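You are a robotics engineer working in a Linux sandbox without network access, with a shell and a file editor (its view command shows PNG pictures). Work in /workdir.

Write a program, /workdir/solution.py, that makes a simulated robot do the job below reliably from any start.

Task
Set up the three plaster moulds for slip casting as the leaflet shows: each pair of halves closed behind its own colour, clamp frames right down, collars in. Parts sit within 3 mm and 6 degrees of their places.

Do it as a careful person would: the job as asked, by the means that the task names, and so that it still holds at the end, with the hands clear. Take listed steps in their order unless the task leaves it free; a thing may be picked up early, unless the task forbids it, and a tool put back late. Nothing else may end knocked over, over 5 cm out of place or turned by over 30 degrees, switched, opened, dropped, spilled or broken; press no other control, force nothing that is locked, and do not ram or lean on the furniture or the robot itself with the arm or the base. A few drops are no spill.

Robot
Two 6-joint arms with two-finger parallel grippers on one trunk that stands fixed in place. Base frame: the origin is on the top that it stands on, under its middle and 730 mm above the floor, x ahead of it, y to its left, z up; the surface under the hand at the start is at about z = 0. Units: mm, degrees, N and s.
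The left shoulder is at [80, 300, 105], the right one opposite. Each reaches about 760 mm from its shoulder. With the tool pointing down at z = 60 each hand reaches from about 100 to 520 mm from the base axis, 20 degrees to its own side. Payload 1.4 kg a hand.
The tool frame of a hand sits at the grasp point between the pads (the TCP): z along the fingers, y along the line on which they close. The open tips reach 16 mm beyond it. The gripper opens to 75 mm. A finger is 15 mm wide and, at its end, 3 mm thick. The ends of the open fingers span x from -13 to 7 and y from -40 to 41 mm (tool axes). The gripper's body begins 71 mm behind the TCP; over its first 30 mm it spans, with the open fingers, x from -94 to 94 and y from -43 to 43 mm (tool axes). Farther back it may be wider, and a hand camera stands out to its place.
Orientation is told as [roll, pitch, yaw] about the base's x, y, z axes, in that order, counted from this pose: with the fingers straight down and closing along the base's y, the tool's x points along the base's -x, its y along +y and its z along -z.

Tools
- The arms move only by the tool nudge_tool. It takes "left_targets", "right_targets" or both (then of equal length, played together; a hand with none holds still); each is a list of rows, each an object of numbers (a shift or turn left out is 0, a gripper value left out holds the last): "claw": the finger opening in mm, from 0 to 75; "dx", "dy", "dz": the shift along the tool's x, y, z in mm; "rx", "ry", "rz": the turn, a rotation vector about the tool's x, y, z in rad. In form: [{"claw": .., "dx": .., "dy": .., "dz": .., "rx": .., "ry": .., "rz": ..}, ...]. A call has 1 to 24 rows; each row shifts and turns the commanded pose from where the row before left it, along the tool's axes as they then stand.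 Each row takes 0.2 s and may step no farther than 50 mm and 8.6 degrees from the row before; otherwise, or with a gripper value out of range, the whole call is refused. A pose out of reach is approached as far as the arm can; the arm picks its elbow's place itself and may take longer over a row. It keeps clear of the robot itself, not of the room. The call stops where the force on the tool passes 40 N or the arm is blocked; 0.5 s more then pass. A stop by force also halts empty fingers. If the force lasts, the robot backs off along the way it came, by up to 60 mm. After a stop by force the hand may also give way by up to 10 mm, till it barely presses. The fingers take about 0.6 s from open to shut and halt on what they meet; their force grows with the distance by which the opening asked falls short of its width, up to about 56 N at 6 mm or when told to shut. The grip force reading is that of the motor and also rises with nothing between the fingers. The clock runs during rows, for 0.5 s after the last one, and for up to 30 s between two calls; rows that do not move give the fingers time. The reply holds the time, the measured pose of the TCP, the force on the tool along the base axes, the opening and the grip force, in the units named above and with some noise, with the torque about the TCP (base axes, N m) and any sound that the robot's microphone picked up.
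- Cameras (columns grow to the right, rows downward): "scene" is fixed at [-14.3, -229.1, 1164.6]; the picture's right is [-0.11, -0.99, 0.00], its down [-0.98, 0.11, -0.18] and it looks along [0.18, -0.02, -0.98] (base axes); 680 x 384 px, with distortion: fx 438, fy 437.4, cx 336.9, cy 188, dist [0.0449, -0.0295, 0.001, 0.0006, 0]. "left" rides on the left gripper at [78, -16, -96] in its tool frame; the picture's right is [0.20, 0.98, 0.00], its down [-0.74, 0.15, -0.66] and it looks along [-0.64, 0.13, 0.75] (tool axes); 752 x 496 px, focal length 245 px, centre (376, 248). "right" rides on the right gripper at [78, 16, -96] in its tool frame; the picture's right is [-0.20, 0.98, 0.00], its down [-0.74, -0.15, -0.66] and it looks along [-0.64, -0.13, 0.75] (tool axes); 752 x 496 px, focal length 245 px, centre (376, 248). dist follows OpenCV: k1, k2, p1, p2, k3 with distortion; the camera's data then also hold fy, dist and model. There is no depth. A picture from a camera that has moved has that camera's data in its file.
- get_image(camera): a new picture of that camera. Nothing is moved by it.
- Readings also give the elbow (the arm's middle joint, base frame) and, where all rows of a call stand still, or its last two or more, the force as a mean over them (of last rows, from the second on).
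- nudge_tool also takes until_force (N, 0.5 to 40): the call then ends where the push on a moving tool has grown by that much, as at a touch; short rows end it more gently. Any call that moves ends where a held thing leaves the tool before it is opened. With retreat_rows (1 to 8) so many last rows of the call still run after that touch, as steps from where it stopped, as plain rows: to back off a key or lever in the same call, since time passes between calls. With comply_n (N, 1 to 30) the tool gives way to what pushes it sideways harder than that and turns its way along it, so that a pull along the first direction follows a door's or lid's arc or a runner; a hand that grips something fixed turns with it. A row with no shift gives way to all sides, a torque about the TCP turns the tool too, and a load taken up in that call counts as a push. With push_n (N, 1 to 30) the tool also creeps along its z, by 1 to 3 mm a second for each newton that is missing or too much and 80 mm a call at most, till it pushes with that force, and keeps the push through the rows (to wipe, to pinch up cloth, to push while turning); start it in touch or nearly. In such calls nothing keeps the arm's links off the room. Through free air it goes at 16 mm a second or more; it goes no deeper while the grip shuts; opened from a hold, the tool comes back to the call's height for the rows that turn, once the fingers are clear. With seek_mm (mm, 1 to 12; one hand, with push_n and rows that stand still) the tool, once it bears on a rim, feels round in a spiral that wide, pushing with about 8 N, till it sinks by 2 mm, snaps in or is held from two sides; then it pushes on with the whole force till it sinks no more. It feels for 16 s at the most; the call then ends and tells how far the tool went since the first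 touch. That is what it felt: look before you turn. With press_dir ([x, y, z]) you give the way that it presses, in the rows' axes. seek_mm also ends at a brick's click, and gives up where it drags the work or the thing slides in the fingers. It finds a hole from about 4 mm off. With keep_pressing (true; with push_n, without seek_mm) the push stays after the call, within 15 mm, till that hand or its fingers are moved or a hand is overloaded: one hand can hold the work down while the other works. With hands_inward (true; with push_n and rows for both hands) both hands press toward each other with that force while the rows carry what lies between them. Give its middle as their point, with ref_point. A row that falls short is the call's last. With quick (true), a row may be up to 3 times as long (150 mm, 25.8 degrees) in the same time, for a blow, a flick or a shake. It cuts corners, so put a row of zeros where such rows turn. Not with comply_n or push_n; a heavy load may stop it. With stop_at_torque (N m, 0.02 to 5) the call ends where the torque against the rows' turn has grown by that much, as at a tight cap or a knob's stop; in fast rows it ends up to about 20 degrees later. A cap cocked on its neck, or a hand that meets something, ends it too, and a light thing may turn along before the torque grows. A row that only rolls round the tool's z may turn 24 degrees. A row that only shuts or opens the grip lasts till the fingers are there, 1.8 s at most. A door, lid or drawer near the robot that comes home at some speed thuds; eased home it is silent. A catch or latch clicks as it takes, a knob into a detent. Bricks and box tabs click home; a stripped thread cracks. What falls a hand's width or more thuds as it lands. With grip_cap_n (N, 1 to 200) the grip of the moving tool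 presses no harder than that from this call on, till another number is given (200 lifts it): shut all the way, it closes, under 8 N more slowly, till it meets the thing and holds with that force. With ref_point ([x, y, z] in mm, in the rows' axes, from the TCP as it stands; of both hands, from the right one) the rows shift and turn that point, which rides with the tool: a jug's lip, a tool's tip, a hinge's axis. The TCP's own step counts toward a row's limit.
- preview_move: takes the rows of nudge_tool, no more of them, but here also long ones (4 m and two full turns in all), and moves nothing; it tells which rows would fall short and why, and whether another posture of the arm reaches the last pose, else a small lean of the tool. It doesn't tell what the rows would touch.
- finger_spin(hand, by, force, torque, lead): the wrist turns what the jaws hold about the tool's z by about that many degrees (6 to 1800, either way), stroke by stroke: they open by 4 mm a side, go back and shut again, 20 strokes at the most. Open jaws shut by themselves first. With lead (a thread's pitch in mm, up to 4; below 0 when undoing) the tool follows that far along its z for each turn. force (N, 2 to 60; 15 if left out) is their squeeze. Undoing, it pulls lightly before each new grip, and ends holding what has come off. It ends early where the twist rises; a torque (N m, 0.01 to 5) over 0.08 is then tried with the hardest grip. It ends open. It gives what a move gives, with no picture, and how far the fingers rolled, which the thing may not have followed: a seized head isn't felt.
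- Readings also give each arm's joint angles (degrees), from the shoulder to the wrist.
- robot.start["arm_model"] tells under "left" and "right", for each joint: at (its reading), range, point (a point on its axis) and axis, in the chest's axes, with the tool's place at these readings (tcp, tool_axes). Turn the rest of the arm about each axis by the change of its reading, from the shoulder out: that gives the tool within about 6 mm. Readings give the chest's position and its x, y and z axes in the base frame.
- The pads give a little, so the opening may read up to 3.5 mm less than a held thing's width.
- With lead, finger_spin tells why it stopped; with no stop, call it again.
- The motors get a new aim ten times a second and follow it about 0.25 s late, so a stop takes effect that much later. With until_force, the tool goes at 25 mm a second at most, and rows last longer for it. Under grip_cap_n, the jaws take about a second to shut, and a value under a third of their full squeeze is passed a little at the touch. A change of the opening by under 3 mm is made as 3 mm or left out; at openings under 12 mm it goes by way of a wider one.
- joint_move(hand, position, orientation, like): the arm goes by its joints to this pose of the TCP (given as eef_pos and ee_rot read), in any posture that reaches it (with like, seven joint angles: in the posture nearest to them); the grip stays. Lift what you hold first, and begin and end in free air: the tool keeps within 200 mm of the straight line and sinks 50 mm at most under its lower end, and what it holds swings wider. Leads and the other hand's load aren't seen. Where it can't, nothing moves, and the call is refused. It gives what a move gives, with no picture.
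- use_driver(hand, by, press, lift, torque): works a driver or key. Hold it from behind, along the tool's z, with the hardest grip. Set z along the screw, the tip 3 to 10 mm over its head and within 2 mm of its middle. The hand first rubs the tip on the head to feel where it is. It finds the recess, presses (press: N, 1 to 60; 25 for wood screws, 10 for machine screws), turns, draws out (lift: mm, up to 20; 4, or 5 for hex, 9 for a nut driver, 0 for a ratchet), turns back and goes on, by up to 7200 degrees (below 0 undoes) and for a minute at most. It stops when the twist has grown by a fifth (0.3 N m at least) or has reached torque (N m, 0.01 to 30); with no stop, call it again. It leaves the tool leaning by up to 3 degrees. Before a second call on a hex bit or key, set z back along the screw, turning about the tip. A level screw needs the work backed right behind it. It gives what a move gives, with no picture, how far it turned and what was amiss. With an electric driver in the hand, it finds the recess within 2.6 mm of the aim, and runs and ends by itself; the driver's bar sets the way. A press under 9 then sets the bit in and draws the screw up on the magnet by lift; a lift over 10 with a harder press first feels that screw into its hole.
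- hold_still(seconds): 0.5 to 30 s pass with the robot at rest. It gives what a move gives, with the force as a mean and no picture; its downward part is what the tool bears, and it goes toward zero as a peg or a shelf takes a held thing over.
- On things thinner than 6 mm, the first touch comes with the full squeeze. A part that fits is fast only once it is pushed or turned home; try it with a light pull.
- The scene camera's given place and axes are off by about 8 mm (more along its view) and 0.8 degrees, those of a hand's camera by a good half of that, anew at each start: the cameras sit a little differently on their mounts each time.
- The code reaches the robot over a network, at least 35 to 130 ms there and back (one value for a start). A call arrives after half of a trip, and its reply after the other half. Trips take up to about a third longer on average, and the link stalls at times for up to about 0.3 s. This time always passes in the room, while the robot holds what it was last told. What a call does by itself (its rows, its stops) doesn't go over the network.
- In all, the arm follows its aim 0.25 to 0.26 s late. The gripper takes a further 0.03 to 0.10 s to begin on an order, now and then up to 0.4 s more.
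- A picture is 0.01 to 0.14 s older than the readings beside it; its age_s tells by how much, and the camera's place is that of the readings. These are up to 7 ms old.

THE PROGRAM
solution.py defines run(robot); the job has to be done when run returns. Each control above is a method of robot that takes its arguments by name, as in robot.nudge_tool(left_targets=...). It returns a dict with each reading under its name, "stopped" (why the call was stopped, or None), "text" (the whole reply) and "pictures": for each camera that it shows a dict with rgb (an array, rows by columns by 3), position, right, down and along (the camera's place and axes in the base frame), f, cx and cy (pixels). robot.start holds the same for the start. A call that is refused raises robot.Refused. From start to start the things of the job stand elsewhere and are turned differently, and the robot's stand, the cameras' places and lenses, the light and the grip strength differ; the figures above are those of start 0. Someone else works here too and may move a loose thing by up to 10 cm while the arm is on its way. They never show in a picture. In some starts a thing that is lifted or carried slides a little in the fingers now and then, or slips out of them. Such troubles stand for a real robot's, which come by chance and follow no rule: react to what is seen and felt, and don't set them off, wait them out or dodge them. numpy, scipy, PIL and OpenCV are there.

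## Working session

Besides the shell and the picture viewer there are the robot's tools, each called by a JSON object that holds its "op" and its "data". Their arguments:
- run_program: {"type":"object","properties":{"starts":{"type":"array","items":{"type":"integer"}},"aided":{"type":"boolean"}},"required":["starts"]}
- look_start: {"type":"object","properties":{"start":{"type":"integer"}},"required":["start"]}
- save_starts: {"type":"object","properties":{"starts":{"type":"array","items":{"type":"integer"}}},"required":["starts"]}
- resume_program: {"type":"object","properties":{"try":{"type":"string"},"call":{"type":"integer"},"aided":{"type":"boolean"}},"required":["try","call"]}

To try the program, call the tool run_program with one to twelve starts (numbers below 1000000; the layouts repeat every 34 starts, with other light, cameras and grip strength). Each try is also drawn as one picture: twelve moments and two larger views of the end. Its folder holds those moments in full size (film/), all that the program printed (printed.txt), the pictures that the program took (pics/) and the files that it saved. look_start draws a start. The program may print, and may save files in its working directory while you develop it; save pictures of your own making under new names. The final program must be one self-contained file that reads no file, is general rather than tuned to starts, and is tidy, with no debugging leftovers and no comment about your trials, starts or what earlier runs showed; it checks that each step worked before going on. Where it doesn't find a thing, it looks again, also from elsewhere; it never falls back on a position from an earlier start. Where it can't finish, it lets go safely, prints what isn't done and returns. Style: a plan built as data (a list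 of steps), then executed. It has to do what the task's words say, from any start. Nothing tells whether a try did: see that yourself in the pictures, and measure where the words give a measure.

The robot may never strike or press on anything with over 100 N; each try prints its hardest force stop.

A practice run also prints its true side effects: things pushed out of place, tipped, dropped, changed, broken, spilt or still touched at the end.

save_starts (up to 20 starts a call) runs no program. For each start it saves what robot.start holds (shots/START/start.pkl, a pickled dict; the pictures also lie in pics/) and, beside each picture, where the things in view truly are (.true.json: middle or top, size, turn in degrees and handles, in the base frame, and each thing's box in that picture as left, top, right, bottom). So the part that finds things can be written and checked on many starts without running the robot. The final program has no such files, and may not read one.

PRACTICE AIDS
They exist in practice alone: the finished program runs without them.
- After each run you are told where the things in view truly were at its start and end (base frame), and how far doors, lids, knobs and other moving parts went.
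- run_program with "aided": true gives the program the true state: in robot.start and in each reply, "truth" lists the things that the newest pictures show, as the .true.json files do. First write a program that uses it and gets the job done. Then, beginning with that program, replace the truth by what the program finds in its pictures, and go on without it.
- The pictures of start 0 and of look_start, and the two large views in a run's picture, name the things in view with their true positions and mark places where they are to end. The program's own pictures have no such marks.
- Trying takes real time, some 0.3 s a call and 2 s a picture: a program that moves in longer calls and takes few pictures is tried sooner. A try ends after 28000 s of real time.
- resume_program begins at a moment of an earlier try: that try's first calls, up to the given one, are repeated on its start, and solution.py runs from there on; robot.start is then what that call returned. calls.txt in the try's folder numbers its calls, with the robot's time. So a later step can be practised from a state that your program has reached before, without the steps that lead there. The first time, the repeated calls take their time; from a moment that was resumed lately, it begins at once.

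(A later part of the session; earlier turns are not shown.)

```bash
cd /workdir && for d in 004_start0 005_start0 008_start23 009_start102 009_start116 010_start125 011_start102 012_start102 015_start102 016_start102 017_start102 017_start116 018_start34 018_start48 018_start57 019_start34 020_start136 020_start150 021_start170 022_start227 023_start238 023_start252 027_start272; do echo "$d: $(ls runs/$d | tr '\n' ' ') lines $(wc -l < runs/$d/printed.txt) truth: $(grep -ci 'true\|truth' runs/$d/printed.txt) pics-true: $(ls runs/$d/pics | grep -c true)"; done; grep -n "DEV" src/*.py | head -70
```

```text
004_start0: calls.txt film film.png pics printed.txt solution.py  lines 27 truth: 0 pics-true: 0
005_start0: calls.txt film film.png log.json pics printed.txt solution.py  lines 21 truth: 0 pics-true: 0
008_start23: calls.txt film film.png log.json pics printed.txt solution.py  lines 0 truth: 0 pics-true: 0
009_start102: calls.txt film film.png log.pkl pics printed.txt solution.py  lines 0 truth: 0 pics-true: 0
009_start116: calls.txt film film.png log.pkl pics printed.txt solution.py  lines 0 truth: 0 pics-true: 0
010_start125: calls.txt film film.png log.pkl pics printed.txt solution.py  lines 0 truth: 0 pics-true: 0
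011_start102: calls.txt film film.png log.pkl log.txt pics printed.txt solution.py  lines 1 truth: 0 pics-true: 0
012_start102: calls.txt film film.png log.pkl log.txt pics printed.txt solution.py  lines 1 truth: 0 pics-true: 0
015_start102: calls.txt film film.png log.pkl log.txt pics printed.txt solution.py  lines 1 truth: 0 pics-true: 0
016_start102: calls.txt film film.png log.pkl log.txt pics printed.txt solution.py  lines 1 truth: 0 pics-true: 0
017_start102: calls.txt film film.png log.pkl log.txt pics printed.txt solution.py  lines 1 truth: 0 pics-true: 0
017_start116: calls.txt film film.png log.pkl log.txt pics printed.txt solution.py  lines 1 truth: 0 pics-true: 0
018_start34: calls.txt film film.png log.pkl log.txt pics printed.txt solution.py  lines 1 truth: 0 pics-true: 0
018_start48: calls.txt film film.png log.pkl log.txt pics printed.txt solution.py  lines 1 truth: 0 pics-true: 0
018_start57: calls.txt film film.png log.pkl log.txt pics printed.txt solution.py  lines 1 truth: 0 pics-true: 0
019_start34: calls.txt film film.png log.pkl log.txt pics printed.txt probe.pkl solution.py  lines 0 truth: 0 pics-true: 0
020_start136: calls.txt film film.png log.pkl log.txt pics printed.txt solution.py  lines 1 truth: 0 pics-true: 0
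020_start150: calls.txt film film.png log.pkl log.txt pics printed.txt solution.py  lines 1 truth: 0 pics-true: 0
021_start170: calls.txt film film.png log.pkl log.txt pics printed.txt solution.py  lines 1 truth: 0 pics-true: 0
022_start227: calls.txt film film.png log.pkl log.txt pics printed.txt solution.py  lines 1 truth: 0 pics-true: 0
023_start238: calls.txt film film.png log.pkl log.txt pics printed.txt solution.py  lines 1 truth: 0 pics-true: 0
023_start252: calls.txt film film.png log.pkl log.txt pics printed.txt solution.py  lines 1 truth: 0 pics-true: 0
027_start272: calls.txt film film.png log.pkl log.txt pics printed.txt solution.py  lines 1 truth: 0 pics-true: 0
src/c_fit.py:48:        self.rgb = np.asarray(data["rgb"]) if "KEEP" in globals() else None  #DEV
src/d_arm.py:178:        if "short" in text: log("preview", text[:300])  #DEV
src/d_arm.py:233:        arm.behind = arm.aim - arm.q  #DEV
src/d_arm.py:238:    log_drive(paths, count, reply)  #DEV
src/f_find.py:241:    log("leaflet first", GRID[0, sums.argmax(), 1])  #DEV
src/f_find.py:311:        note_view(view, reply)  #DEV
src/f_find.py:349:        log_view(view, fits, hiders)  #DEV
src/i_hands.py:61:                log("== SLID", show(offset(self.pose, view.mount @ fit.seen)))  #DEV
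src/i_hands.py:62:        log("load", round(fit.support, 2), show(offset(self.pose, view.mount @ fit.seen)))  #DEV
src/i_hands.py:105:        log("travel", arm.hand, [arm.linkage.tool(q)[:3, 3].round() for q in path])  #DEV
src/i_hands.py:134:        log("== risk", arm.hand, tool[:3, 3].round(), tool[:3, 2].round(1), risk)  #DEV
src/i_hands.py:204:        log("steer", show(offset(start, goal)), ((q - self.arm.link) / DEG).round(2), drag or "")  #DEV
src/i_hands.py:214:        log("aligned", show(self.error(goal())))  #DEV
src/i_hands.py:242:            log("confirm", fit.support, view.likeness(thing.shape, fit, near))  #DEV
src/i_hands.py:279:        log("== NEAR ENOUGH", show(in_axes(goal()) @ self.error(goal())))  #DEV
src/i_hands.py:292:            log("closed", self.arm.opening, show(in_axes(meant) @ offset(meant, bite)))  #DEV
src/i_hands.py:376:        log("dip", round(by, 1))  #DEV
src/i_hands.py:383:            log("landing", attempt, show(in_axes(goal()) @ self.error(goal())))  #DEV
src/i_hands.py:400:            log("sinking", stuck, show(self.error(goal())))  #DEV
src/i_hands.py:429:            log("centring", drag, show(self.error(goal())))  #DEV
src/j_job.py:78:        log_scene(self)  #DEV
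src/j_job.py:92:                    log_scene(self)  #DEV
src/j_job.py:98:        log("== LOST", thing.shape.name, thing.centre.round())  #DEV
src/j_job.py:123:        log("== SPLIT", step.colour)  #DEV
src/j_job.py:132:        log("== UNDO", step)  #DEV
src/j_job.py:158:            if step.colour == colour: log("== SEEN", step, show(self.misfit(step, thing)), [round(f[thing].support, 2) for f in looks if thing in f])  #DEV
src/j_job.py:218:        log("== DO", step or thing.shape.name, move.arm.hand, move.final, round(move.cost, 1), thing.centre.round(), round(angle(move.grip.pose[:3, 2], -Z) / DEG), move.grip.width); log_scene(self, 0)  #DEV
src/j_job.py:255:        log("== RESULT", step, show(self.misfit(step, thing)), [show(self.misfit(s, t)) for s, t in self.placed.items() if t in watched[2:]])  #DEV
src/j_job.py:268:        log("== PUT AWAY", place is not None and place[:3, 3].round())  #DEV
src/j_job.py:314:                log("== TROUBLE", trouble); log_scene(self, 0)  #DEV
```

```bash
cd /workdir && sed -n 2244,2412p solution.py
```

```text
    def release(self, place, doubt, base=None):
        """Opens the fingers, draws back and looks whether the thing has come to rest where it should."""
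        thing, tool = self.load.thing, self.world.tool(self.arm)
        self.world.put(thing, place, doubt, base)
        self.let_go(self.load.move.grip)
        self.rise(apply(thing.pose, thing.shape.outline)[:, 2].max() - apply(tool, BITE)[2] + 25, rest=2)
        self.aimed = None
        return self.confirm(thing, spread(0.1, 0.1))

    def bring(self, goal, height):
        """Carries the load to some height over the goal."""
        self.aimed = goal @ inv(self.frame)
        self.travel(self.world.posture(self.arm, shifted(goal, height * Z), self.frame), rest=2)

    def jostle(self, things):
        """Allows that whatever stands on a foot has been pushed about on it."""
        for thing in things:
            if thing.base and thing.base.shape is FOOT_SHAPE:
                self.world.loosen(thing, spread((0.6, 0.6, 0.03), (0.03, 0.03, 0.6)))

    def press(self, goal, watched, drag=0.0):
        """Aims the load at a goal that it may not get to; the arm's own give makes the push."""
        self.steer(goal, slack(0.5, 1, 2.5, 1), drag, stride=5, free=False)
        self.jostle(watched)
        self.look(*watched)

    def set_down(self, goal):
        """Stands the load on level ground."""
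        self.bring(goal, 22)
        self.look()
        self.align(lambda: shifted(goal, 7 * Z), slack(5, 3, 2, 6), (), 2)
        goal = shifted(goal, -self.error(goal)[:3] * (1, 1, 0))
        for push in (2.5, 5):
            self.press(shifted(goal, -push * Z), ())
            if self.height(goal) < 1.2:
                break
        thing = self.load.thing
        self.release(self.world.tool(self.arm) @ self.load.pose, spread((1.5, 1.5, 2), 2.5))
        self.world.put(thing, *self.sight.seat(thing.shape, thing.pose))

    def lay_down(self):
        """Lowers the load where it is, until it touches, and lets it go."""
        held = self.world.tool(self.arm) @ self.load.pose
        drops = np.linspace(0, apply(held, self.load.thing.shape.outline)[:, 2].min() + 10, 6)[1:]
        drive({self.arm: [self.world.posture(self.arm, shifted(held, -drop * Z), self.frame) for drop in drops]},
              free=False, until_force=10)
        self.let_go(self.load.move.grip)
        self.rise(70)

    def arc(self):
        """The load's step as the shoulder alone lowers it by a millimetre, and the shoulder's turn for that."""
        arm = self.world.tool(self.arm)[:3, :3] @ self.frame[:3, 3]
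        slope = lever(arm) @ self.arm.linkage.jacobian(self.arm.q)[:, 1]
        return slope / -slope[2], 1 / -slope[2]

    def poise(self, goal, watched, tilt, highest):
        """Holds the load a little over the goal, just where the shoulder alone would lower it there."""
        def over():
            height = self.height(goal())
            return stepped(goal(), -self.arc()[0] * (height if 1.5 < height < highest else (1.5 + highest) / 2))

        self.align(over, slack(0.55, 1.4, tilt, 0.8), watched, 5)

    def dip(self, by, watched):
        """Lowers the load by the shoulder alone: the other joints stay at rest, so that it does not stray."""
        q = self.arm.link
        q[1] += by * self.arc()[1]
        self.go([q], stride=4, rest=2, free=False)
        self.look(*watched)

    def land(self, goal, within, watched):
        """Stands the load on its foot; where it comes down too far off, lifts it and tries again."""
        for attempt in range(5):
            if (np.abs(self.error(goal())) < slack(within, 1.3, 2.5, 1.5) * (1 + max(0, attempt - 1) / 4)).all():
                return
            if attempt < 4:
                self.poise(goal, watched, 1.5, 4.5)
                self.dip(self.height(goal()) + 2.5, watched)
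                if self.height(goal()) > 1.2:
                    self.dip(self.height(goal()) + 4, watched)
        raise Trouble(f"the {self.load.thing.shape.name} does not come down in its place")

    def sink(self, goal, depth, watched):
        """Lowers the load step by step. Stuck on the rim, it is slid lightly toward its goal; further down, pushed."""
        self.dip(self.height(goal()) - depth + 5.5, watched)
        before, stuck = depth - 1.5, 0
        for _ in range(10):
            height = self.height(goal())
            stuck, before = stuck + 1 if height > before - 1 else 0, height
            if height < 1 + 0.8 * stuck and height < depth / 2:
                return True
            if stuck > 2:
                break
            if height > depth - 3:
                self.press(goal() @ pose((height - (1.8 if stuck else 3)) * Z), watched, 3.5 * stuck)
            else:
                self.press(goal() @ pose((max(height - 8, -2.5) - 3 * stuck) * Z), watched)
        return False

    def insert(self, goal, depth, watched, tries):
        """Lowers the load into or over what takes it; each try is set off by so much along the camera's view."""
        bed, far = watched[0], unit(self.world.camera(self.arm)[:3, 2] @ goal()[:3, :3] * (1, 1, 0))
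        for aside in np.outer(tries, far):
            self.poise(lambda: goal() @ pose(aside + depth * Z), watched, 2, 6)
            if any(part.misses > 1 for part in watched if len(part.shape.parts) > 1):
                break
            on_bed = inv(bed.pose) @ goal() @ pose(aside)
            if self.sink(lambda: bed.pose @ on_bed, depth, watched):
                return True
        return False

    def centre(self, goal, watched):
        """Draws the load sideways to the goal, along with what it sits in; pulls the harder while nothing gives."""
        drag, before = 0.0, np.zeros(2)
        eased = pose((max(0.0, self.height(goal())) + 0.7) * Z)
        for _ in range(4):
            error = self.error(goal())[:2]
            if norm(error) < 0.9:
                break
            left, before = error @ before / (before @ before + 1e-9), error
            drag = drag + 2.5 if left > 0.6 else drag / 2 if left > 0 else 0.0
            self.press(goal() @ eased, watched, drag)


# ---------------------------------------------------------------- the job

SEARCHED = [np.array([x, y, 20.0]) for x in (60, 230, 400) for y in range(-500, 501, 200)]
LEVEL = np.array([1, 1, 0, 0, 0, 1])
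NUDGED = spread((2, 2, 0.1), (0.05, 0.05, 0.7))     # how far the bed may have gone since it was last seen


class Job:
    PATIENCE = 12                     # troubles without getting any further, before it gives up
    TIME_LIMIT = 3600                 # and seconds in all

    def __init__(self, robot, stages):
        self.hands, self.stages = Hands(robot), stages
        self.world, self.sight = self.hands.world, self.hands.sight
        self.done, self.placed, self.doubted = set(), {}, set()
        self.redone = dict.fromkeys(POCKETS, 0)
        self.chance = np.random.default_rng(0)

    @property
    def bed(self):
        return next((thing for thing in self.world.things if thing.shape is BED_SHAPE), None)

    def step(self, stage, colour):
        return next((s for steps in self.stages for s in steps if (s.stage, s.colour) == (stage, colour)), None)

    def mould(self, colour):
        return [thing for step, thing in self.placed.items() if step.colour == colour]

    def loose(self):
        return [thing for thing in self.world.things if thing.shape.radius < 100 and not thing.absent
                and thing not in self.placed.values()]

    def strays(self):
        """The loose things that lie on the bed, the topmost first."""
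        back, bounds = inv(self.bed.pose), np.ptp(BED_SHAPE.outline[:, :2], axis=0) / 2 + 5
        things = [t for t in self.loose() if (np.abs(apply(back, t.centre) - BED_SHAPE.centre)[:2] < bounds).all()]
        return sorted(things, key=lambda t: -t.centre[2])

    def misfit(self, step, thing, place=None):
        """How a thing lies against the step's place, in the bed's axes."""
        seen = inv(self.bed.pose) @ (thing.pose if place is None else place)
        errors = np.array([offset(step.place, seen @ twin) for twin in thing.shape.twins])
        return errors[np.abs(errors[:, 5]).argmin()] * (1, 1, 1, 1, 1, thing.shape is not COLLAR_SHAPE)
```

```bash
cd /workdir && for d in 018_start34 018_start48 018_start57 020_start136 020_start150 021_start170 022_start227 023_start238 023_start252 027_start272; do echo "== $d"; grep "RESULT foot\|SEEN" runs/$d/log.txt | tail -n 40 | awk '/RESULT foot/ {print} /SEEN/ {a[NR]=$0} END {for (i=NR-11;i<=NR;i++) if (i in a) print a[i]}' | cut -c1-150; done 2>&1 | head -170; cat > /tmp/tt.py <<'EOF'
import pickle,glob
for d in ['011_start102','012_start102','017_start116','018_start57']:
    L=pickle.load(open(f'runs/{d}/log.pkl','rb'))
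    print(d,type(L),len(L), (L[5].keys() if isinstance(L,list) and isinstance(L[5],dict) else None))
EOF
python /tmp/tt.py
```

```text
== 018_start34
== RESULT foot of the green mould [-0.1 0.9 -0.1 0.2 0.3 -0.0] []
== RESULT foot of the blue mould [-0.0 0.4 -1.1 0.1 -0.0 -0.0] []
== RESULT foot of the red mould [0.6 -0.9 -0.8 0.4 0.1 0.0] []
== 018_start48
== RESULT foot of the red mould [-1.1 -0.8 -1.0 0.1 -0.2 -0.3] []
== RESULT foot of the blue mould [0.5 -0.4 -0.8 0.1 0.3 -0.4] []
== RESULT foot of the green mould [0.5 0.6 -0.7 0.1 0.1 -0.4] []
== SEEN left half of the blue mould [-1.2 1.6 0.4 0.7 0.4 -4.9] [0.85, 0.94]
== SEEN foot of the blue mould [0.9 0.2 -0.3 0.3 0.3 -0.2] [0.66, 0.91]
== SEEN foot of the red mould [-1.5 -0.7 -0.6 0.0 0.6 -0.0] []
== SEEN closed pair of the red mould [1.4 2.2 1.1 0.1 -0.2 4.3] [0.93, 0.82]
== SEEN frame of the red mould [-0.9 1.9 -0.5 -0.7 1.2 3.9] [0.73, 0.87]
== SEEN foot of the blue mould [0.8 0.3 -0.4 0.3 0.3 -0.2] [0.77, 0.91]
== SEEN foot of the green mould [1.0 -0.1 0.5 0.8 -0.3 0.1] [0.59, 0.74]
== SEEN closed pair of the green mould [3.5 2.2 1.5 0.5 0.1 -1.9] [0.73, 0.83]
== SEEN frame of the green mould [5.6 1.3 -0.6 0.1 0.4 -2.3] [0.51, 0.74]
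== SEEN foot of the red mould [-1.5 -0.7 -0.6 0.0 0.6 -0.0] []
== SEEN closed pair of the red mould [1.8 1.3 -0.0 0.6 -0.7 4.8] [0.98, 0.83]
== SEEN frame of the red mould [0.5 0.7 -3.1 0.4 -1.1 4.5] [0.76, 0.84]
== 018_start57
== RESULT foot of the red mould [-0.6 0.6 -0.1 0.3 0.4 -0.4] []
== RESULT foot of the blue mould [-0.7 0.6 -0.7 0.2 0.0 0.1] []
== RESULT foot of the green mould [-0.2 1.0 -0.5 0.4 0.0 0.1] []
== SEEN foot of the blue mould [-0.1 0.8 -0.7 -0.1 0.2 -0.0] []
== SEEN closed pair of the blue mould [-1.1 -0.9 -0.8 -1.7 0.1 0.2] [0.75, 0.61]
== SEEN frame of the blue mould [-2.3 1.3 -2.0 -1.3 1.2 -0.2] [0.77, 0.95]
== SEEN collar of the blue mould [-3.2 -0.0 0.3 -0.6 0.1 -0.0] [0.89, 0.73]
== SEEN foot of the blue mould [-0.1 0.8 -0.7 -0.1 0.2 -0.0] [0.45]
== SEEN closed pair of the blue mould [1.8 0.8 0.3 -0.2 -1.4 -0.1] [0.83, 0.54]
== SEEN frame of the blue mould [-0.9 1.2 -0.4 -0.1 -0.1 -0.1] [0.75, 0.84]
== SEEN collar of the blue mould [0.9 1.0 0.5 0.1 -0.3 -0.0] [0.92, 0.77]
== SEEN foot of the green mould [0.2 1.1 -0.4 0.2 -0.4 -0.1] [0.67]
== SEEN closed pair of the green mould [0.3 -0.7 0.2 -0.1 -0.3 -0.1] [0.75, 0.8]
== SEEN frame of the green mould [1.5 -0.7 -0.6 0.4 -0.0 -0.0] [0.87, 0.83]
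== SEEN collar of the green mould [0.7 0.2 0.7 0.1 0.0 0.0] [0.83, 0.84]
== 020_start136
== RESULT foot of the green mould [-0.5 0.7 -0.2 0.5 0.4 0.1] []
== RESULT foot of the blue mould [0.3 -0.3 -0.7 0.1 -0.1 0.3] []
== RESULT foot of the red mould [1.0 0.9 -0.9 0.1 -0.3 0.1] []
== SEEN foot of the red mould [0.2 0.7 -0.7 0.0 -0.1 0.2] []
== SEEN left half of the red mould [-0.0 0.5 0.1 0.2 -0.1 -1.6] [0.93, 0.82]
== SEEN right half of the red mould [4.8 1.6 0.6 -0.4 -0.2 -0.7] [0.88, 0.88]
== 020_start150
== RESULT foot of the red mould [-0.3 0.6 -1.0 0.2 -0.0 0.0] []
== RESULT foot of the blue mould [0.3 0.7 -1.0 0.2 -0.5 -0.2] []
== RESULT foot of the green mould [-0.7 1.5 -1.4 -0.1 -0.1 -0.0] []
== SEEN foot of the red mould [-0.6 0.1 -0.8 0.1 0.4 -0.0] []
== SEEN closed pair of the red mould [2.2 1.1 0.6 0.3 -0.2 0.1] [0.65, 0.78]
== SEEN frame of the red mould [1.9 1.4 -0.4 0.0 -0.7 0.3] [0.76, 0.79]
== SEEN collar of the red mould [2.7 0.2 0.7 -0.1 -0.2 -0.0] [0.84, 0.91]
== SEEN foot of the blue mould [0.3 0.8 -1.1 0.1 -0.0 0.0] []
== SEEN closed pair of the blue mould [1.7 0.5 0.5 -0.1 -0.4 0.4] [0.65, 0.84]
== SEEN frame of the blue mould [1.1 0.6 0.5 -0.5 -1.3 0.5] [0.67, 0.82]
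== SEEN collar of the blue mould [1.4 1.6 1.1 0.1 -0.3 0.0] [0.92, 0.91]
== SEEN foot of the green mould [0.1 0.9 -0.1 0.3 0.4 0.1] [0.91]
== SEEN closed pair of the green mould [-0.6 0.4 0.9 0.0 0.2 -0.4] [0.81, 0.72]
== SEEN frame of the green mould [-0.4 0.3 0.9 0.2 0.9 -0.5] [0.88, 0.92]
== SEEN collar of the green mould [-0.3 0.3 0.8 0.1 0.3 0.0] [0.95, 0.9]
== 021_start170
== RESULT foot of the green mould [-0.6 0.1 -1.2 0.3 0.1 0.2] []
== RESULT foot of the blue mould [0.8 0.4 -0.7 -0.1 -0.4 -0.5] []
== RESULT foot of the red mould [0.6 0.3 -1.3 0.4 -0.0 -0.1] []
== SEEN foot of the red mould [0.1 0.5 -1.3 0.2 0.3 0.1] []
== SEEN closed pair of the red mould [2.4 1.4 1.1 0.2 -0.6 0.2] [0.75, 0.76]
== SEEN frame of the red mould [1.5 0.5 0.5 0.4 -0.2 0.1] [0.7, 0.84]
== SEEN collar of the red mould [1.2 -0.0 0.8 0.0 -0.4 -0.0] [0.95, 0.87]
== SEEN foot of the blue mould [0.7 -0.0 -0.9 -0.0 0.0 -0.4] []
== SEEN closed pair of the blue mould [0.8 0.4 0.5 -0.1 0.5 -0.4] [0.84, 0.76]
== SEEN frame of the blue mould [1.2 0.4 0.4 0.3 0.9 -0.8] [0.76, 0.81]
== SEEN collar of the blue mould [2.5 0.1 1.1 -0.4 0.3 -0.0] [0.94, 0.94]
== SEEN foot of the green mould [-0.2 0.2 -1.0 0.2 0.2 -0.0] []
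== SEEN closed pair of the green mould [0.0 2.0 0.9 0.9 0.2 -0.2] [0.73, 0.82]
== SEEN frame of the green mould [1.1 0.9 -0.1 1.5 0.7 -0.2] [0.92, 0.83]
== SEEN collar of the green mould [1.5 0.5 0.9 -0.0 -0.1 0.0] [0.94, 0.92]
== 022_start227
== RESULT foot of the red mould [0.9 0.2 0.1 0.2 -0.1 0.3] []
== RESULT foot of the blue mould [-0.6 0.6 -0.2 0.1 0.2 -0.0] []
== RESULT foot of the green mould [0.7 0.3 -0.1 0.2 -0.1 -0.4] []
== SEEN foot of the red mould [0.6 0.3 -0.2 0.5 0.6 0.2] [0.69]
== SEEN closed pair of the red mould [-0.1 0.1 0.2 0.9 0.7 -0.8] [0.72, 0.53]
== SEEN frame of the red mould [-1.1 -0.5 -0.5 -0.1 0.0 -0.6] [0.78, 0.86]
== SEEN collar of the red mould [-0.1 -0.0 -0.6 0.6 -0.2 0.0] [0.73, 0.89]
== SEEN foot of the blue mould [-1.0 0.7 -0.3 0.9 -0.0 0.2] []
== SEEN closed pair of the blue mould [0.1 1.2 0.9 0.8 -0.5 -0.2] [0.67, 0.73]
== SEEN frame of the blue mould [0.2 0.5 -0.4 0.3 -0.7 -0.2] [0.76, 0.87]
== SEEN collar of the blue mould [-0.4 0.7 0.2 0.5 0.2 -0.0] [0.94, 0.85]
== SEEN foot of the green mould [0.9 0.4 0.2 0.5 -0.1 -0.2] [0.91]
== SEEN closed pair of the green mould [1.7 0.8 1.0 0.4 -0.2 0.2] [0.69, 0.65]
== SEEN frame of the green mould [1.2 0.7 1.0 0.2 -0.9 0.9] [0.79, 0.83]
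== SEEN collar of the green mould [0.8 0.8 0.4 0.3 -0.1 -0.0] [0.86, 0.88]
== 023_start238
== RESULT foot of the green mould [-0.6 0.5 -0.6 0.2 0.0 0.3] []
== RESULT foot of the blue mould [0.1 0.6 -0.8 -0.2 -0.2 -0.4] []
== RESULT foot of the red mould [0.8 0.6 -0.9 0.2 0.1 -0.0] []
== SEEN foot of the red mould [1.1 0.4 -1.0 -0.2 0.3 -0.0] [0.66]
== SEEN closed pair of the red mould [-0.1 0.8 1.0 0.4 0.5 -0.6] [0.69, 0.78]
== SEEN frame of the red mould [-0.3 0.1 0.8 0.9 0.5 -0.7] [0.76, 0.76]
== SEEN collar of the red mould [-0.7 -0.1 0.7 0.3 0.2 -0.0] [0.77, 0.92]
== SEEN foot of the blue mould [0.4 0.5 -1.0 -0.2 0.2 -0.6] []
== SEEN closed pair of the blue mould [0.4 1.2 0.5 0.2 0.3 -0.1] [0.78, 0.73]
== SEEN frame of the blue mould [0.8 1.0 0.7 0.8 0.3 -0.2] [0.9, 0.83]
== SEEN collar of the blue mould [0.1 0.4 1.0 0.1 0.2 0.0] [0.9, 0.87]
== SEEN foot of the green mould [-0.1 0.9 -1.1 -0.3 -0.2 -0.1] []
== SEEN closed pair of the green mould [-0.0 -0.1 -0.2 -0.1 0.5 -0.5] [0.61, 0.83]
== SEEN frame of the green mould [0.6 -0.0 0.1 0.5 0.9 -0.4] [0.86, 0.9]
== SEEN collar of the green mould [-0.8 1.7 -1.7 -0.6 0.4 -0.0] [0.53, 0.66]
== 023_start252
== RESULT foot of the red mould [0.7 0.9 -0.8 0.1 -0.2 0.1] []
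== RESULT foot of the blue mould [1.1 0.8 -0.4 0.0 0.0 -0.0] []
== RESULT foot of the green mould [0.5 -0.5 0.3 -0.5 -0.2 -0.4] []
== SEEN foot of the red mould [0.4 0.9 -0.8 0.4 0.3 -0.2] []
== SEEN closed pair of the red mould [-0.6 0.2 2.0 0.1 0.4 -0.4] [0.67, 0.77]
== SEEN frame of the red mould [-1.0 -0.1 1.0 -0.4 0.3 -0.2] [0.78, 0.84]
== SEEN collar of the red mould [-0.3 1.2 0.2 -0.3 -0.2 -0.0] [0.79, 0.9]
== SEEN foot of the blue mould [0.6 0.7 -0.9 -0.1 -0.9 -0.3] [0.8]
== SEEN closed pair of the blue mould [0.7 0.6 0.3 0.1 -0.2 0.0] [0.7, 0.69]
== SEEN frame of the blue mould [-0.2 0.7 0.8 -0.3 -0.3 -0.0] [0.78, 0.9]
== SEEN collar of the blue mould [0.4 0.9 0.6 0.3 -0.2 0.0] [0.78, 0.77]
== SEEN foot of the green mould [0.3 -0.5 -0.1 0.4 0.4 -0.3] []
== SEEN closed pair of the green mould [1.1 0.3 0.7 -0.1 -0.2 0.5] [0.72, 0.77]
== SEEN frame of the green mould [1.6 0.4 0.6 0.0 -0.1 0.3] [0.92, 0.67]
== SEEN collar of the green mould [0.5 0.4 0.6 -0.0 0.1 -0.0] [0.86, 0.92]
== 027_start272
== RESULT foot of the green mould [-1.1 1.1 -0.2 0.1 0.1 0.1] []
== RESULT foot of the blue mould [-0.0 -0.0 -0.8 0.1 -0.2 -0.1] []
== RESULT foot of the red mould [0.8 0.9 -1.0 0.1 -0.1 -0.0] []
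== SEEN foot of the red mould [0.3 0.9 -1.3 0.2 0.5 -0.1] [0.69]
== SEEN closed pair of the red mould [-0.3 1.0 1.7 0.7 0.1 -1.2] [0.74, 0.67]
== SEEN frame of the red mould [-0.5 0.2 0.2 0.6 -0.4 -1.2] [0.73, 0.81]
== SEEN collar of the red mould [-1.5 -0.5 0.4 0.4 -0.2 -0.0] [0.92, 0.79]
== SEEN foot of the blue mould [0.3 -0.7 -0.5 -0.2 -0.0 -0.3] [0.65]
== SEEN closed pair of the blue mould [0.6 0.2 0.5 0.3 -0.2 0.0] [0.77, 0.7]
== SEEN frame of the blue mould [0.2 0.0 0.8 0.3 -0.0 0.3] [0.79, 0.84]
== SEEN collar of the blue mould [-0.5 0.4 1.1 0.1 -0.1 -0.0] [0.92, 0.76]
== SEEN foot of the green mould [-0.2 1.5 -1.3 0.6 -0.1 -0.1] []
== SEEN closed pair of the green mould [0.7 1.0 0.5 0.3 -0.3 -0.2] [0.67, 0.71]
== SEEN frame of the green mould [0.8 1.0 0.7 0.7 0.3 0.0] [0.82, 0.87]
== SEEN collar of the green mould [0.7 0.2 0.6 -0.1 -0.4 0.0] [0.84, 0.9]
011_start102 <class 'dict'> 3 None
012_start102 <class 'dict'> 3 None
017_start116 <class 'dict'> 4 None
018_start57 <class 'dict'> 5 None
```

```bash
cd /workdir && cat > /tmp/tt.py <<'EOF'
import pickle,glob
for d in ['009_start102','009_start116','010_start125','011_start102','012_start102','015_start102','016_start102','017_start102','017_start116','018_start57','018_start34','018_start48','020_start150','021_start170','022_start227','023_start252','027_start272']:
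    L=pickle.load(open(f'runs/{d}/log.pkl','rb'))
    if isinstance(L,dict):
        print(d,{k:(len(v) if hasattr(v,'__len__') else v) for k,v in L.items()}, [ (k,[kk for kk in v[3].keys()]) for k,v in L.items() if isinstance(v,list) and len(v)>3 and isinstance(v[3],dict)][:2])
    else: print(d,type(L),len(L), L[3].keys() if isinstance(L[3],dict) else None)
EOF
python /tmp/tt.py | cut -c1-420; ls ends*.txt; for f in ends*.txt; do awk -v f=$f '{l=$1%34; if (l==0||l==14||l==23) print f, $0}' $f; done | cut -c1-400
```

```text
009_start102 {'log': 22, 'ctl': 112, 'start': 22} [('log', ['hand', 'q', 'lash', 'opening']), ('ctl', ['tag', 'hand', 'e', 'dq', 'want', 'lag', 'drag'])]
009_start116 {'log': 22, 'ctl': 112, 'start': 22} [('log', ['hand', 'q', 'lash', 'opening']), ('ctl', ['tag', 'hand', 'e', 'dq', 'want', 'lag', 'drag'])]
010_start125 {'ctl': 180, 'start': 22} [('ctl', ['tag', 'hand', 'aims', 'q0', 'q', 'clock'])]
011_start102 {'views': 66, 'scenes': 1, 'start': 22} [('views', ['n', 'hand', 'q', 'lash', 'camera', 'mount', 'fits', 'load'])]
012_start102 {'views': 98, 'scenes': 1, 'start': 22} [('views', ['n', 'hand', 'q', 'lash', 'camera', 'mount', 'fits', 'load'])]
015_start102 {'views': 174, 'scenes': 2, 'drives': 139, 'start': 22} [('views', ['n', 'hand', 'q', 'lash', 'camera', 'mount', 'fits', 'load']), ('drives', ['hand', 'q', 'behind', 'aim', 'friction', 'heading', 'text', 'clock'])]
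016_start102 {'views': 98, 'scenes': 1, 'drives': 77, 'start': 22} [('views', ['n', 'hand', 'q', 'lash', 'camera', 'mount', 'fits', 'load']), ('drives', ['hand', 'q', 'behind', 'aim', 'friction', 'heading', 'text', 'clock'])]
017_start102 {'views': 264, 'scenes': 5, 'drives': 227, 'start': 22} [('views', ['n', 'hand', 'q', 'lash', 'camera', 'mount', 'fits', 'load']), ('scenes', ['things', 'H', 'errors'])]
017_start116 {'views': 138, 'scenes': 3, 'drives': 104, 'start': 22} [('views', ['n', 'hand', 'q', 'lash', 'camera', 'mount', 'fits', 'load']), ('drives', ['hand', 'q', 'behind', 'aim', 'friction', 'heading', 'text', 'clock'])]
018_start57 {'views': 472, 'scenes': 33, 'drives': 502, 'truth': 396, 'start': 23} [('views', ['n', 'hand', 'q', 'lash', 'camera', 'mount', 'fits', 'load']), ('scenes', ['n', 'things', 'H', 'errors'])]
018_start34 {'views': 168, 'scenes': 21, 'drives': 154, 'truth': 124, 'start': 23} [('views', ['n', 'hand', 'q', 'lash', 'camera', 'mount', 'fits', 'load']), ('scenes', ['n', 'things', 'H', 'errors'])]
018_start48 {'views': 409, 'scenes': 38, 'drives': 433, 'truth': 351, 'start': 23} [('views', ['n', 'hand', 'q', 'lash', 'camera', 'mount', 'fits', 'load']), ('scenes', ['n', 'things', 'H', 'errors'])]
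020_start150 {'views': 418, 'scenes': 26, 'drives': 452, 'truth': 370, 'start': 23} [('views', ['n', 'hand', 'q', 'lash', 'camera', 'mount', 'fits', 'load']), ('scenes', ['n', 'things', 'H', 'errors'])]
021_start170 {'views': 316, 'scenes': 20, 'drives': 342, 'truth': 272, 'start': 23} [('views', ['n', 'hand', 'q', 'lash', 'camera', 'mount', 'fits', 'load']), ('scenes', ['n', 'things', 'H', 'errors'])]
022_start227 {'views': 355, 'scenes': 22, 'drives': 389, 'truth': 311, 'start': 23} [('views', ['n', 'hand', 'q', 'lash', 'camera', 'mount', 'fits', 'load']), ('scenes', ['n', 'things', 'H', 'errors'])]
023_start252 {'views': 339, 'scenes': 23, 'drives': 374, 'truth': 295, 'start': 23} [('views', ['n', 'hand', 'q', 'lash', 'camera', 'mount', 'fits', 'load']), ('scenes', ['n', 'things', 'H', 'errors'])]
027_start272 {'views': 332, 'scenes': 21, 'drives': 360, 'truth': 288, 'start': 23} [('views', ['n', 'hand', 'q', 'lash', 'camera', 'mount', 'fits', 'load']), ('scenes', ['n', 'things', 'H', 'errors'])]
ends028.txt
ends029.txt
ends033.txt
ends028.txt 306 B 107 -158 17 170|F 209 -180 36 -11|s 195 -177 64 169|s 219 -182 66 -12|R 207 -180 74 78|C -2 -140 95 0|F 3 -141 25 79|t 115 -162 73 -11|t 90 -158 71 170|R 0 -140 76 -10|C 102 -160 112 0|F 105 -160 30 -100|m -12 -139 60 170|m 13 -142 62 -10|R 102 -160 93 -11|C 206 -179 93 0
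ends029.txt 320 B 191 -121 18 171|F 189 -124 31 172|s 303 -142 67 -9|s 277 -136 66 171|R 82 -108 76 -9|C 80 -108 95 0|F 85 -108 26 171|t 174 -123 72 170|t 199 -127 74 -10|R 290 -139 76 -9|C 185 -126 113 0|F 292 -139 37 -9|m 70 -106 60 171|m 95 -111 62 -9|R 185 -125 94 -10|C 290 -140 95 0
ends033.txt 340 B 108 -158 17 170|F 209 -179 36 -10|s 195 -176 64 170|s 220 -181 66 -10|R 207 -179 74 79|C -3 -143 95 0|F 3 -143 25 80|t 116 -162 73 -9|t 90 -159 71 171|R 102 -161 93 -9|C 100 -161 112 0|F 106 -160 31 -100|m -13 -141 60 170|m 13 -145 61 -10|R -1 -143 76 -10|C 207 -179 93 0
ends033.txt 329 B 162 29 15 81|s 140 -63 57 80|R 167 133 80 81|C 148 30 110 0|F 156 30 28 81|t 150 16 69 -99|t 154 42 70 81|R 136 -75 65 -10|C 135 -75 84 0|F 172 133 30 -9|m 171 146 65 81|m 166 120 65 -99|R 150 29 91 -9|C 166 133 99 0
```

```bash
cd /workdir && cat > /tmp/tt.py <<'EOF'
import pickle,glob,numpy as np
for d in ['018_start57','022_start227','020_start150','023_start252','021_start170','027_start272']:
    L=pickle.load(open(f'runs/{d}/log.pkl','rb'))
    T=L['truth']
    items=list(T.items()) if isinstance(T,dict) else list(enumerate(T))
    if d=='018_start57': print(type(T), str(items[3])[:500])
    print('==',d)
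    last={}
    for n,t in items:
        if isinstance(t,tuple): n,t=t[0],t[-1]
        if isinstance(t,dict): t=t.get('things',t.get('truth'))
        if not t: continue
        bed=[x for x in t if x['name']=='casting bed']
        if not bed: continue
        b=bed[0]; a=np.radians(b['yaw']); 
        key=('bed',0); v=(tuple(b['centre']),b['yaw'],b.get('tilt'))
        if last.get(key)!=v: print(n,'bed',v); last[key]=v
        for x in t:
            if x['name']=='mould foot' and x['centre'][2]>23.5 and x['centre'][2]<38:
                dd=np.array(x['centre'][:2])-b['centre'][:2]; p=np.array([dd@[np.cos(a),np.sin(a)],dd@[-np.sin(a),np.cos(a)]])
                if abs(p[1])<9 and abs(p[0]-105*round(p[0]/105))<5:
                    key=('F',round(p[0]/105)); v=tuple(x['centre'])
                    if last.get(key)!=v: print(n,'   ',key,v,p.round(1)); last[key]=v
EOF
python /tmp/tt.py | cut -c1-520 | head -230
```

```text
<class 'dict'> (3, [{'name': 'casting bed', 'centre': [163.0, 29.0, 16.0], 'size': [320.0, 90.0, 18.0], 'yaw': 81.0, 'tilt': 5, 'foot_top_z': [0.0, 31.0]}, {'name': 'mould foot', 'centre': [255.0, 235.0, 21.0], 'size': [56.0, 56.0, 23.0], 'yaw': -90.0, 'tilt': 0, 'foot_top_z': [9.0, 32.0]}, {'name': 'short mould half', 'centre': [294.0, 77.0, 32.0], 'size': [31.0, 56.0, 46.0], 'yaw': -75.0, 'tilt': 0, 'foot_top_z': [9.0, 55.0]}, {'name': 'short mould half', 'centre': [380.0, -243.0, 32.0], 'size': [31.0, 56.0,
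== 018_start57
0 bed ((163.0, 29.0, 16.0), 81.0, 5)
29 bed ((163.0, 28.0, 16.0), 81.0, 5)
29     ('F', -1) (141.0, -75.0, 28.0) [-105.2    5.6]
30     ('F', -1) (141.0, -75.0, 27.0) [-105.2    5.6]
43     ('F', 0) (158.0, 29.0, 37.0) [0.2 5.1]
44 bed ((163.0, 29.0, 16.0), 81.0, 5)
44     ('F', 0) (158.0, 31.0, 36.0) [1.2 5.3]
49     ('F', 0) (158.0, 30.0, 32.0) [0.2 5.1]
50     ('F', 0) (158.0, 29.0, 29.0) [-0.8  4.9]
62     ('F', 1) (175.0, 133.0, 32.0) [104.6   4.4]
63     ('F', 1) (175.0, 133.0, 30.0) [104.6   4.4]
88     ('F', -1) (141.0, -74.0, 27.0) [-105.2    5.6]
116 bed ((163.0, 29.0, 16.0), 81.0, 6)
116     ('F', 1) (174.0, 133.0, 30.0) [104.4   5.4]
117 bed ((163.0, 29.0, 16.0), 81.0, 5)
117     ('F', 1) (175.0, 133.0, 30.0) [104.6   4.4]
132     ('F', -1) (141.0, -75.0, 27.0) [-106.2    5.5]
143     ('F', 1) (174.0, 133.0, 30.0) [104.4   5.4]
174 bed ((163.0, 29.0, 15.0), 81.0, 5)
175 bed ((163.0, 29.0, 16.0), 81.0, 5)
204 bed ((163.0, 29.0, 15.0), 81.0, 5)
211     ('F', 0) (157.0, 29.0, 29.0) [-0.9  5.9]
212     ('F', -1) (141.0, -74.0, 27.0) [-105.2    5.6]
229 bed ((162.0, 29.0, 15.0), 81.0, 5)
230     ('F', 1) (176.0, 133.0, 30.0) [104.9   2.4]
238     ('F', 0) (157.0, 29.0, 28.0) [-0.8  4.9]
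239     ('F', 0) (157.0, 29.0, 29.0) [-0.8  4.9]
240     ('F', 0) (157.0, 29.0, 28.0) [-0.8  4.9]
241     ('F', 0) (157.0, 29.0, 29.0) [-0.8  4.9]
265     ('F', 1) (175.0, 133.0, 30.0) [104.8   3.4]
274     ('F', 0) (157.0, 29.0, 28.0) [-0.8  4.9]
275     ('F', 0) (157.0, 29.0, 29.0) [-0.8  4.9]
276     ('F', 0) (157.0, 29.0, 28.0) [-0.8  4.9]
276     ('F', 1) (175.0, 134.0, 30.0) [105.7   3.6]
277     ('F', 0) (157.0, 29.0, 29.0) [-0.8  4.9]
280     ('F', 1) (175.0, 133.0, 30.0) [104.8   3.4]
299     ('F', 0) (157.0, 29.0, 28.0) [-0.8  4.9]
== 022_start227
0 bed ((163.0, 29.0, 16.0), 81.0, 5)
28     ('F', -1) (140.0, -74.0, 35.0) [-105.3    6.6]
29 bed ((163.0, 28.0, 16.0), 81.0, 5)
30     ('F', -1) (143.0, -76.0, 35.0) [-105.8    3.5]
31     ('F', -1) (142.0, -75.0, 37.0) [-105.     4.6]
33     ('F', -1) (141.0, -74.0, 31.0) [-104.2    5.8]
34     ('F', -1) (142.0, -74.0, 27.0) [-104.     4.8]
46     ('F', 0) (158.0, 28.0, 31.0) [-0.8  4.9]
47     ('F', 0) (158.0, 28.0, 29.0) [-0.8  4.9]
56 bed ((163.0, 29.0, 16.0), 81.0, 5)
56     ('F', 1) (176.0, 133.0, 31.0) [104.8   3.4]
57     ('F', 1) (176.0, 133.0, 30.0) [104.8   3.4]
67 bed ((163.0, 29.0, 16.0), 81.0, 6)
68 bed ((163.0, 29.0, 16.0), 81.0, 5)
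82 bed ((163.0, 28.0, 16.0), 81.0, 5)
82     ('F', 1) (175.0, 133.0, 30.0) [105.6   4.6]
95 bed ((163.0, 29.0, 16.0), 81.0, 5)
107     ('F', -1) (141.0, -74.0, 27.0) [-105.2    5.6]
169 bed ((163.0, 29.0, 15.0), 81.0, 5)
170 bed ((163.0, 29.0, 16.0), 81.0, 5)
172 bed ((163.0, 29.0, 15.0), 81.0, 5)
173 bed ((163.0, 29.0, 16.0), 81.0, 5)
179 bed ((163.0, 29.0, 15.0), 81.0, 5)
179     ('F', 0) (157.0, 28.0, 29.0) [-1.9  5.8]
179     ('F', 1) (174.0, 133.0, 30.0) [104.4   5.4]
181     ('F', -1) (142.0, -74.0, 27.0) [-105.     4.6]
182     ('F', -1) (142.0, -75.0, 27.0) [-106.     4.5]
188 bed ((162.0, 29.0, 15.0), 81.0, 5)
188     ('F', 0) (157.0, 29.0, 29.0) [-0.8  4.9]
190     ('F', 0) (158.0, 29.0, 29.0) [-0.6  4. ]
202     ('F', 0) (157.0, 29.0, 29.0) [-0.8  4.9]
205     ('F', -1) (141.0, -74.0, 27.0) [-105.     4.6]
216     ('F', 0) (157.0, 29.0, 28.0) [-0.8  4.9]
221     ('F', 0) (157.0, 29.0, 29.0) [-0.8  4.9]
221     ('F', 1) (174.0, 134.0, 30.0) [105.6   4.6]
235     ('F', 1) (173.0, 134.0, 30.0) [105.4   5.6]
236     ('F', 1) (173.0, 133.0, 30.0) [104.4   5.4]
239     ('F', 0) (157.0, 29.0, 28.0) [-0.8  4.9]
239     ('F', 1) (173.0, 134.0, 30.0) [105.4   5.6]
242     ('F', 0) (157.0, 29.0, 29.0) [-0.8  4.9]
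255     ('F', 0) (157.0, 29.0, 28.0) [-0.8  4.9]
== 020_start150
0 bed ((192.0, -122.0, 18.0), 172.0, 0)
40     ('F', -1) (292.0, -140.0, 37.0) [-101.5    3.9]
49     ('F', -1) (296.0, -141.0, 34.0) [-105.6    4.3]
50     ('F', -1) (295.0, -141.0, 32.0) [-104.6    4.5]
63     ('F', 0) (191.0, -125.0, 33.0) [0.6 3.1]
64     ('F', 0) (191.0, -125.0, 32.0) [0.6 3.1]
76 bed ((192.0, -122.0, 18.0), 172.0, 2)
76     ('F', 1) (87.0, -107.0, 36.0) [106.1  -0.2]
76     ('F', -1) (295.0, -141.0, 35.0) [-104.6    4.5]
77 bed ((192.0, -122.0, 18.0), 172.0, 3)
77     ('F', 1) (87.0, -107.0, 34.0) [106.1  -0.2]
77     ('F', 0) (190.0, -125.0, 32.0) [1.6 3.2]
77     ('F', -1) (294.0, -141.0, 37.0) [-103.7    4.6]
78     ('F', 1) (87.0, -109.0, 33.0) [105.8   1.7]
79 bed ((192.0, -122.0, 18.0), 172.0, 2)
79     ('F', 1) (87.0, -108.0, 35.0) [105.9   0.7]
79     ('F', -1) (294.0, -141.0, 36.0) [-103.7    4.6]
80 bed ((192.0, -122.0, 18.0), 172.0, 0)
80     ('F', 0) (191.0, -125.0, 32.0) [0.6 3.1]
80     ('F', -1) (295.0, -141.0, 32.0) [-104.6    4.5]
84 bed ((192.0, -122.0, 18.0), 172.0, 2)
84     ('F', 1) (88.0, -108.0, 36.0) [104.9   0.6]
84     ('F', 0) (190.0, -125.0, 32.0) [1.6 3.2]
84     ('F', -1) (295.0, -141.0, 35.0) [-104.6    4.5]
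85 bed ((192.0, -122.0, 18.0), 172.0, 3)
85     ('F', 1) (88.0, -108.0, 34.0) [104.9   0.6]
85     ('F', -1) (294.0, -141.0, 37.0) [-103.7    4.6]
86     ('F', 1) (87.0, -108.0, 34.0) [105.9   0.7]
87 bed ((192.0, -122.0, 18.0), 172.0, 2)
87     ('F', 1) (87.0, -108.0, 36.0) [105.9   0.7]
87     ('F', -1) (295.0, -141.0, 35.0) [-104.6    4.5]
88 bed ((192.0, -122.0, 18.0), 172.0, 0)
88     ('F', 0) (191.0, -125.0, 32.0) [0.6 3.1]
88     ('F', -1) (295.0, -141.0, 32.0) [-104.6    4.5]
92     ('F', 1) (88.0, -109.0, 35.0) [104.8   1.6]
93 bed ((192.0, -122.0, 18.0), 172.0, 1)
93     ('F', 1) (88.0, -111.0, 31.0) [104.5   3.6]
93     ('F', 0) (191.0, -126.0, 32.0) [0.4 4.1]
93     ('F', -1) (295.0, -141.0, 33.0) [-104.6    4.5]
94 bed ((192.0, -122.0, 18.0), 172.0, 0)
94     ('F', 1) (89.0, -111.0, 32.0) [103.5   3.4]
94     ('F', -1) (295.0, -141.0, 32.0) [-104.6    4.5]
101     ('F', -1) (295.0, -141.0, 31.0) [-104.6    4.5]
102     ('F', -1) (295.0, -140.0, 32.0) [-104.5    3.5]
107     ('F', 1) (89.0, -111.0, 31.0) [103.5   3.4]
107     ('F', -1) (295.0, -140.0, 31.0) [-104.5    3.5]
108     ('F', 1) (89.0, -111.0, 32.0) [103.5   3.4]
108     ('F', -1) (295.0, -140.0, 32.0) [-104.5    3.5]
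115     ('F', 1) (89.0, -111.0, 31.0) [103.5   3.4]
118     ('F', 1) (89.0, -111.0, 32.0) [103.5   3.4]
121     ('F', 1) (89.0, -111.0, 31.0) [103.5   3.4]
121     ('F', 0) (191.0, -125.0, 32.0) [0.6 3.1]
122     ('F', 0) (191.0, -126.0, 32.0) [0.4 4.1]
130     ('F', 1) (89.0, -111.0, 32.0) [103.5   3.4]
133     ('F', 1) (89.0, -111.0, 31.0) [103.5   3.4]
134     ('F', 1) (89.0, -111.0, 32.0) [103.5   3.4]
137     ('F', 1) (89.0, -111.0, 31.0) [103.5   3.4]
138 bed ((192.0, -122.0, 18.0), 172.0, 2)
138     ('F', 1) (88.0, -111.0, 28.0) [104.5   3.6]
138     ('F', 0) (190.0, -126.0, 32.0) [1.4 4.2]
138     ('F', -1) (294.0, -140.0, 35.0) [-103.5    3.6]
139 bed ((192.0, -122.0, 18.0), 172.0, 0)
139     ('F', 1) (88.0, -110.0, 31.0) [104.7   2.6]
139     ('F', 0) (191.0, -126.0, 32.0) [0.4 4.1]
139     ('F', -1) (295.0, -140.0, 32.0) [-104.5    3.5]
144 bed ((192.0, -122.0, 18.0), 172.0, 2)
144     ('F', 1) (87.0, -110.0, 28.0) [105.6   2.7]
144     ('F', 0) (190.0, -126.0, 32.0) [1.4 4.2]
144     ('F', -1) (294.0, -140.0, 35.0) [-103.5    3.6]
145 bed ((192.0, -122.0, 18.0), 172.0, 0)
145     ('F', 1) (88.0, -109.0, 31.0) [104.8   1.6]
145     ('F', 0) (191.0, -125.0, 32.0) [0.6 3.1]
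145     ('F', -1) (295.0, -140.0, 32.0) [-104.5    3.5]
150 bed ((192.0, -122.0, 18.0), 172.0, 1)
150     ('F', 1) (87.0, -110.0, 30.0) [105.6   2.7]
150     ('F', -1) (295.0, -140.0, 33.0) [-104.5    3.5]
151 bed ((192.0, -122.0, 18.0), 172.0, 0)
151     ('F', 1) (87.0, -110.0, 31.0) [105.6   2.7]
151     ('F', -1) (295.0, -140.0, 32.0) [-104.5    3.5]
171     ('F', 0) (191.0, -126.0, 32.0) [0.4 4.1]
173     ('F', 0) (191.0, -125.0, 31.0) [0.6 3.1]
173     ('F', -1) (295.0, -140.0, 31.0) [-104.5    3.5]
174     ('F', 0) (191.0, -125.0, 32.0) [0.6 3.1]
174     ('F', -1) (295.0, -140.0, 32.0) [-104.5    3.5]
191     ('F', 1) (88.0, -110.0, 31.0) [104.7   2.6]
196 bed ((192.0, -122.0, 18.0), 172.0, 2)
196     ('F', 1) (87.0, -111.0, 28.0) [105.5   3.7]
196     ('F', -1) (294.0, -140.0, 35.0) [-103.5    3.6]
197 bed ((192.0, -122.0, 18.0), 172.0, 0)
197     ('F', 1) (88.0, -111.0, 31.0) [104.5   3.6]
197     ('F', 0) (191.0, -125.0, 31.0) [0.6 3.1]
197     ('F', -1) (295.0, -140.0, 32.0) [-104.5    3.5]
198     ('F', 0) (191.0, -126.0, 32.0) [0.4 4.1]
201 bed ((192.0, -122.0, 18.0), 172.0, 1)
201     ('F', 1) (88.0, -111.0, 29.0) [104.5   3.6]
201     ('F', -1) (294.0, -140.0, 34.0) [-103.5    3.6]
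202 bed ((192.0, -122.0, 18.0), 172.0, 0)
202     ('F', 1) (89.0, -111.0, 31.0) [103.5   3.4]
202     ('F', 0) (191.0, -126.0, 31.0) [0.4 4.1]
202     ('F', -1) (295.0, -140.0, 32.0) [-104.5    3.5]
203     ('F', 0) (191.0, -126.0, 32.0) [0.4 4.1]
204 bed ((192.0, -122.0, 18.0), 172.0, 1)
204     ('F', 1) (88.0, -111.0, 30.0) [104.5   3.6]
204     ('F', -1) (295.0, -140.0, 33.0) [-104.5    3.5]
205 bed ((192.0, -122.0, 18.0), 172.0, 0)
205     ('F', 1) (89.0, -111.0, 31.0) [103.5   3.4]
205     ('F', 0) (191.0, -126.0, 31.0) [0.4 4.1]
205     ('F', -1) (295.0, -140.0, 32.0) [-104.5    3.5]
235 bed ((192.0, -122.0, 18.0), 172.0, 1)
235     ('F', 1) (88.0, -111.0, 30.0) [104.5   3.6]
235     ('F', -1) (295.0, -140.0, 33.0) [-104.5    3.5]
236 bed ((192.0, -122.0, 18.0), 172.0, 0)
236     ('F', 1) (89.0, -111.0, 31.0) [103.5   3.4]
236     ('F', 0) (192.0, -126.0, 31.0) [-0.6  4. ]
236     ('F', -1) (295.0, -140.0, 32.0) [-104.5    3.5]
239 bed ((192.0, -122.0, 18.0), 172.0, 1)
239     ('F', 1) (88.0, -111.0, 30.0) [104.5   3.6]
239     ('F', 0) (192.0, -125.0, 31.0) [-0.4  3. ]
239     ('F', -1) (295.0, -140.0, 33.0) [-104.5    3.5]
240 bed ((192.0, -122.0, 18.0), 172.0, 0)
240     ('F', 1) (89.0, -111.0, 31.0) [103.5   3.4]
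240     ('F', 0) (193.0, -125.0, 31.0) [-1.4  2.8]
240     ('F', -1) (295.0, -140.0, 32.0) [-104.5    3.5]
245 bed ((192.0, -122.0, 18.0), 172.0, 3)
245     ('F', 1) (88.0, -111.0, 26.0) [104.5   3.6]
245     ('F', 0) (192.0, -125.0, 32.0) [-0.4  3. ]
245     ('F', -1) (294.0, -140.0, 37.0) [-103.5    3.6]
253 bed ((192.0, -122.0, 18.0), 172.0, 1)
253     ('F', 1) (88.0, -111.0, 31.0) [104.5   3.6]
253     ('F', 0) (193.0, -125.0, 32.0) [-1.4  2.8]
253     ('F', -1) (295.0, -140.0, 32.0) [-104.5    3.5]
254 bed ((192.0, -122.0, 18.0), 172.0, 0)
254     ('F', 1) (89.0, -111.0, 31.0) [103.5   3.4]
254     ('F', 0) (193.0, -125.0, 31.0) [-1.4  2.8]
256     ('F', 1) (88.0, -110.0, 31.0) [104.7   2.6]
257 bed ((192.0, -122.0, 18.0), 172.0, 3)
257     ('F', 1) (87.0, -110.0, 26.0) [105.6   2.7]
257     ('F', 0) (191.0, -125.0, 32.0) [0.6 3.1]
257     ('F', -1) (294.0, -140.0, 37.0) [-103.5    3.6]
263     ('F', 0) (191.0, -126.0, 32.0) [0.4 4.1]
266 bed ((192.0, -122.0, 18.0), 172.0, 2)
266     ('F', 1) (87.0, -110.0, 27.0) [105.6   2.7]
266     ('F', 0) (192.0, -126.0, 32.0) [-0.6  4. ]
266     ('F', -1) (294.0, -140.0, 36.0) [-103.5    3.6]
267 bed ((192.0, -122.0, 18.0), 172.0, 3)
267     ('F', 1) (87.0, -110.0, 26.0) [105.6   2.7]
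267     ('F', 0) (191.0, -126.0, 32.0) [0.4 4.1]
267     ('F', -1) (294.0, -140.0, 37.0) [-103.5    3.6]Exception ignored on flushing sys.stdout:
BrokenPipeError: [Errno 32] Broken pipe
```

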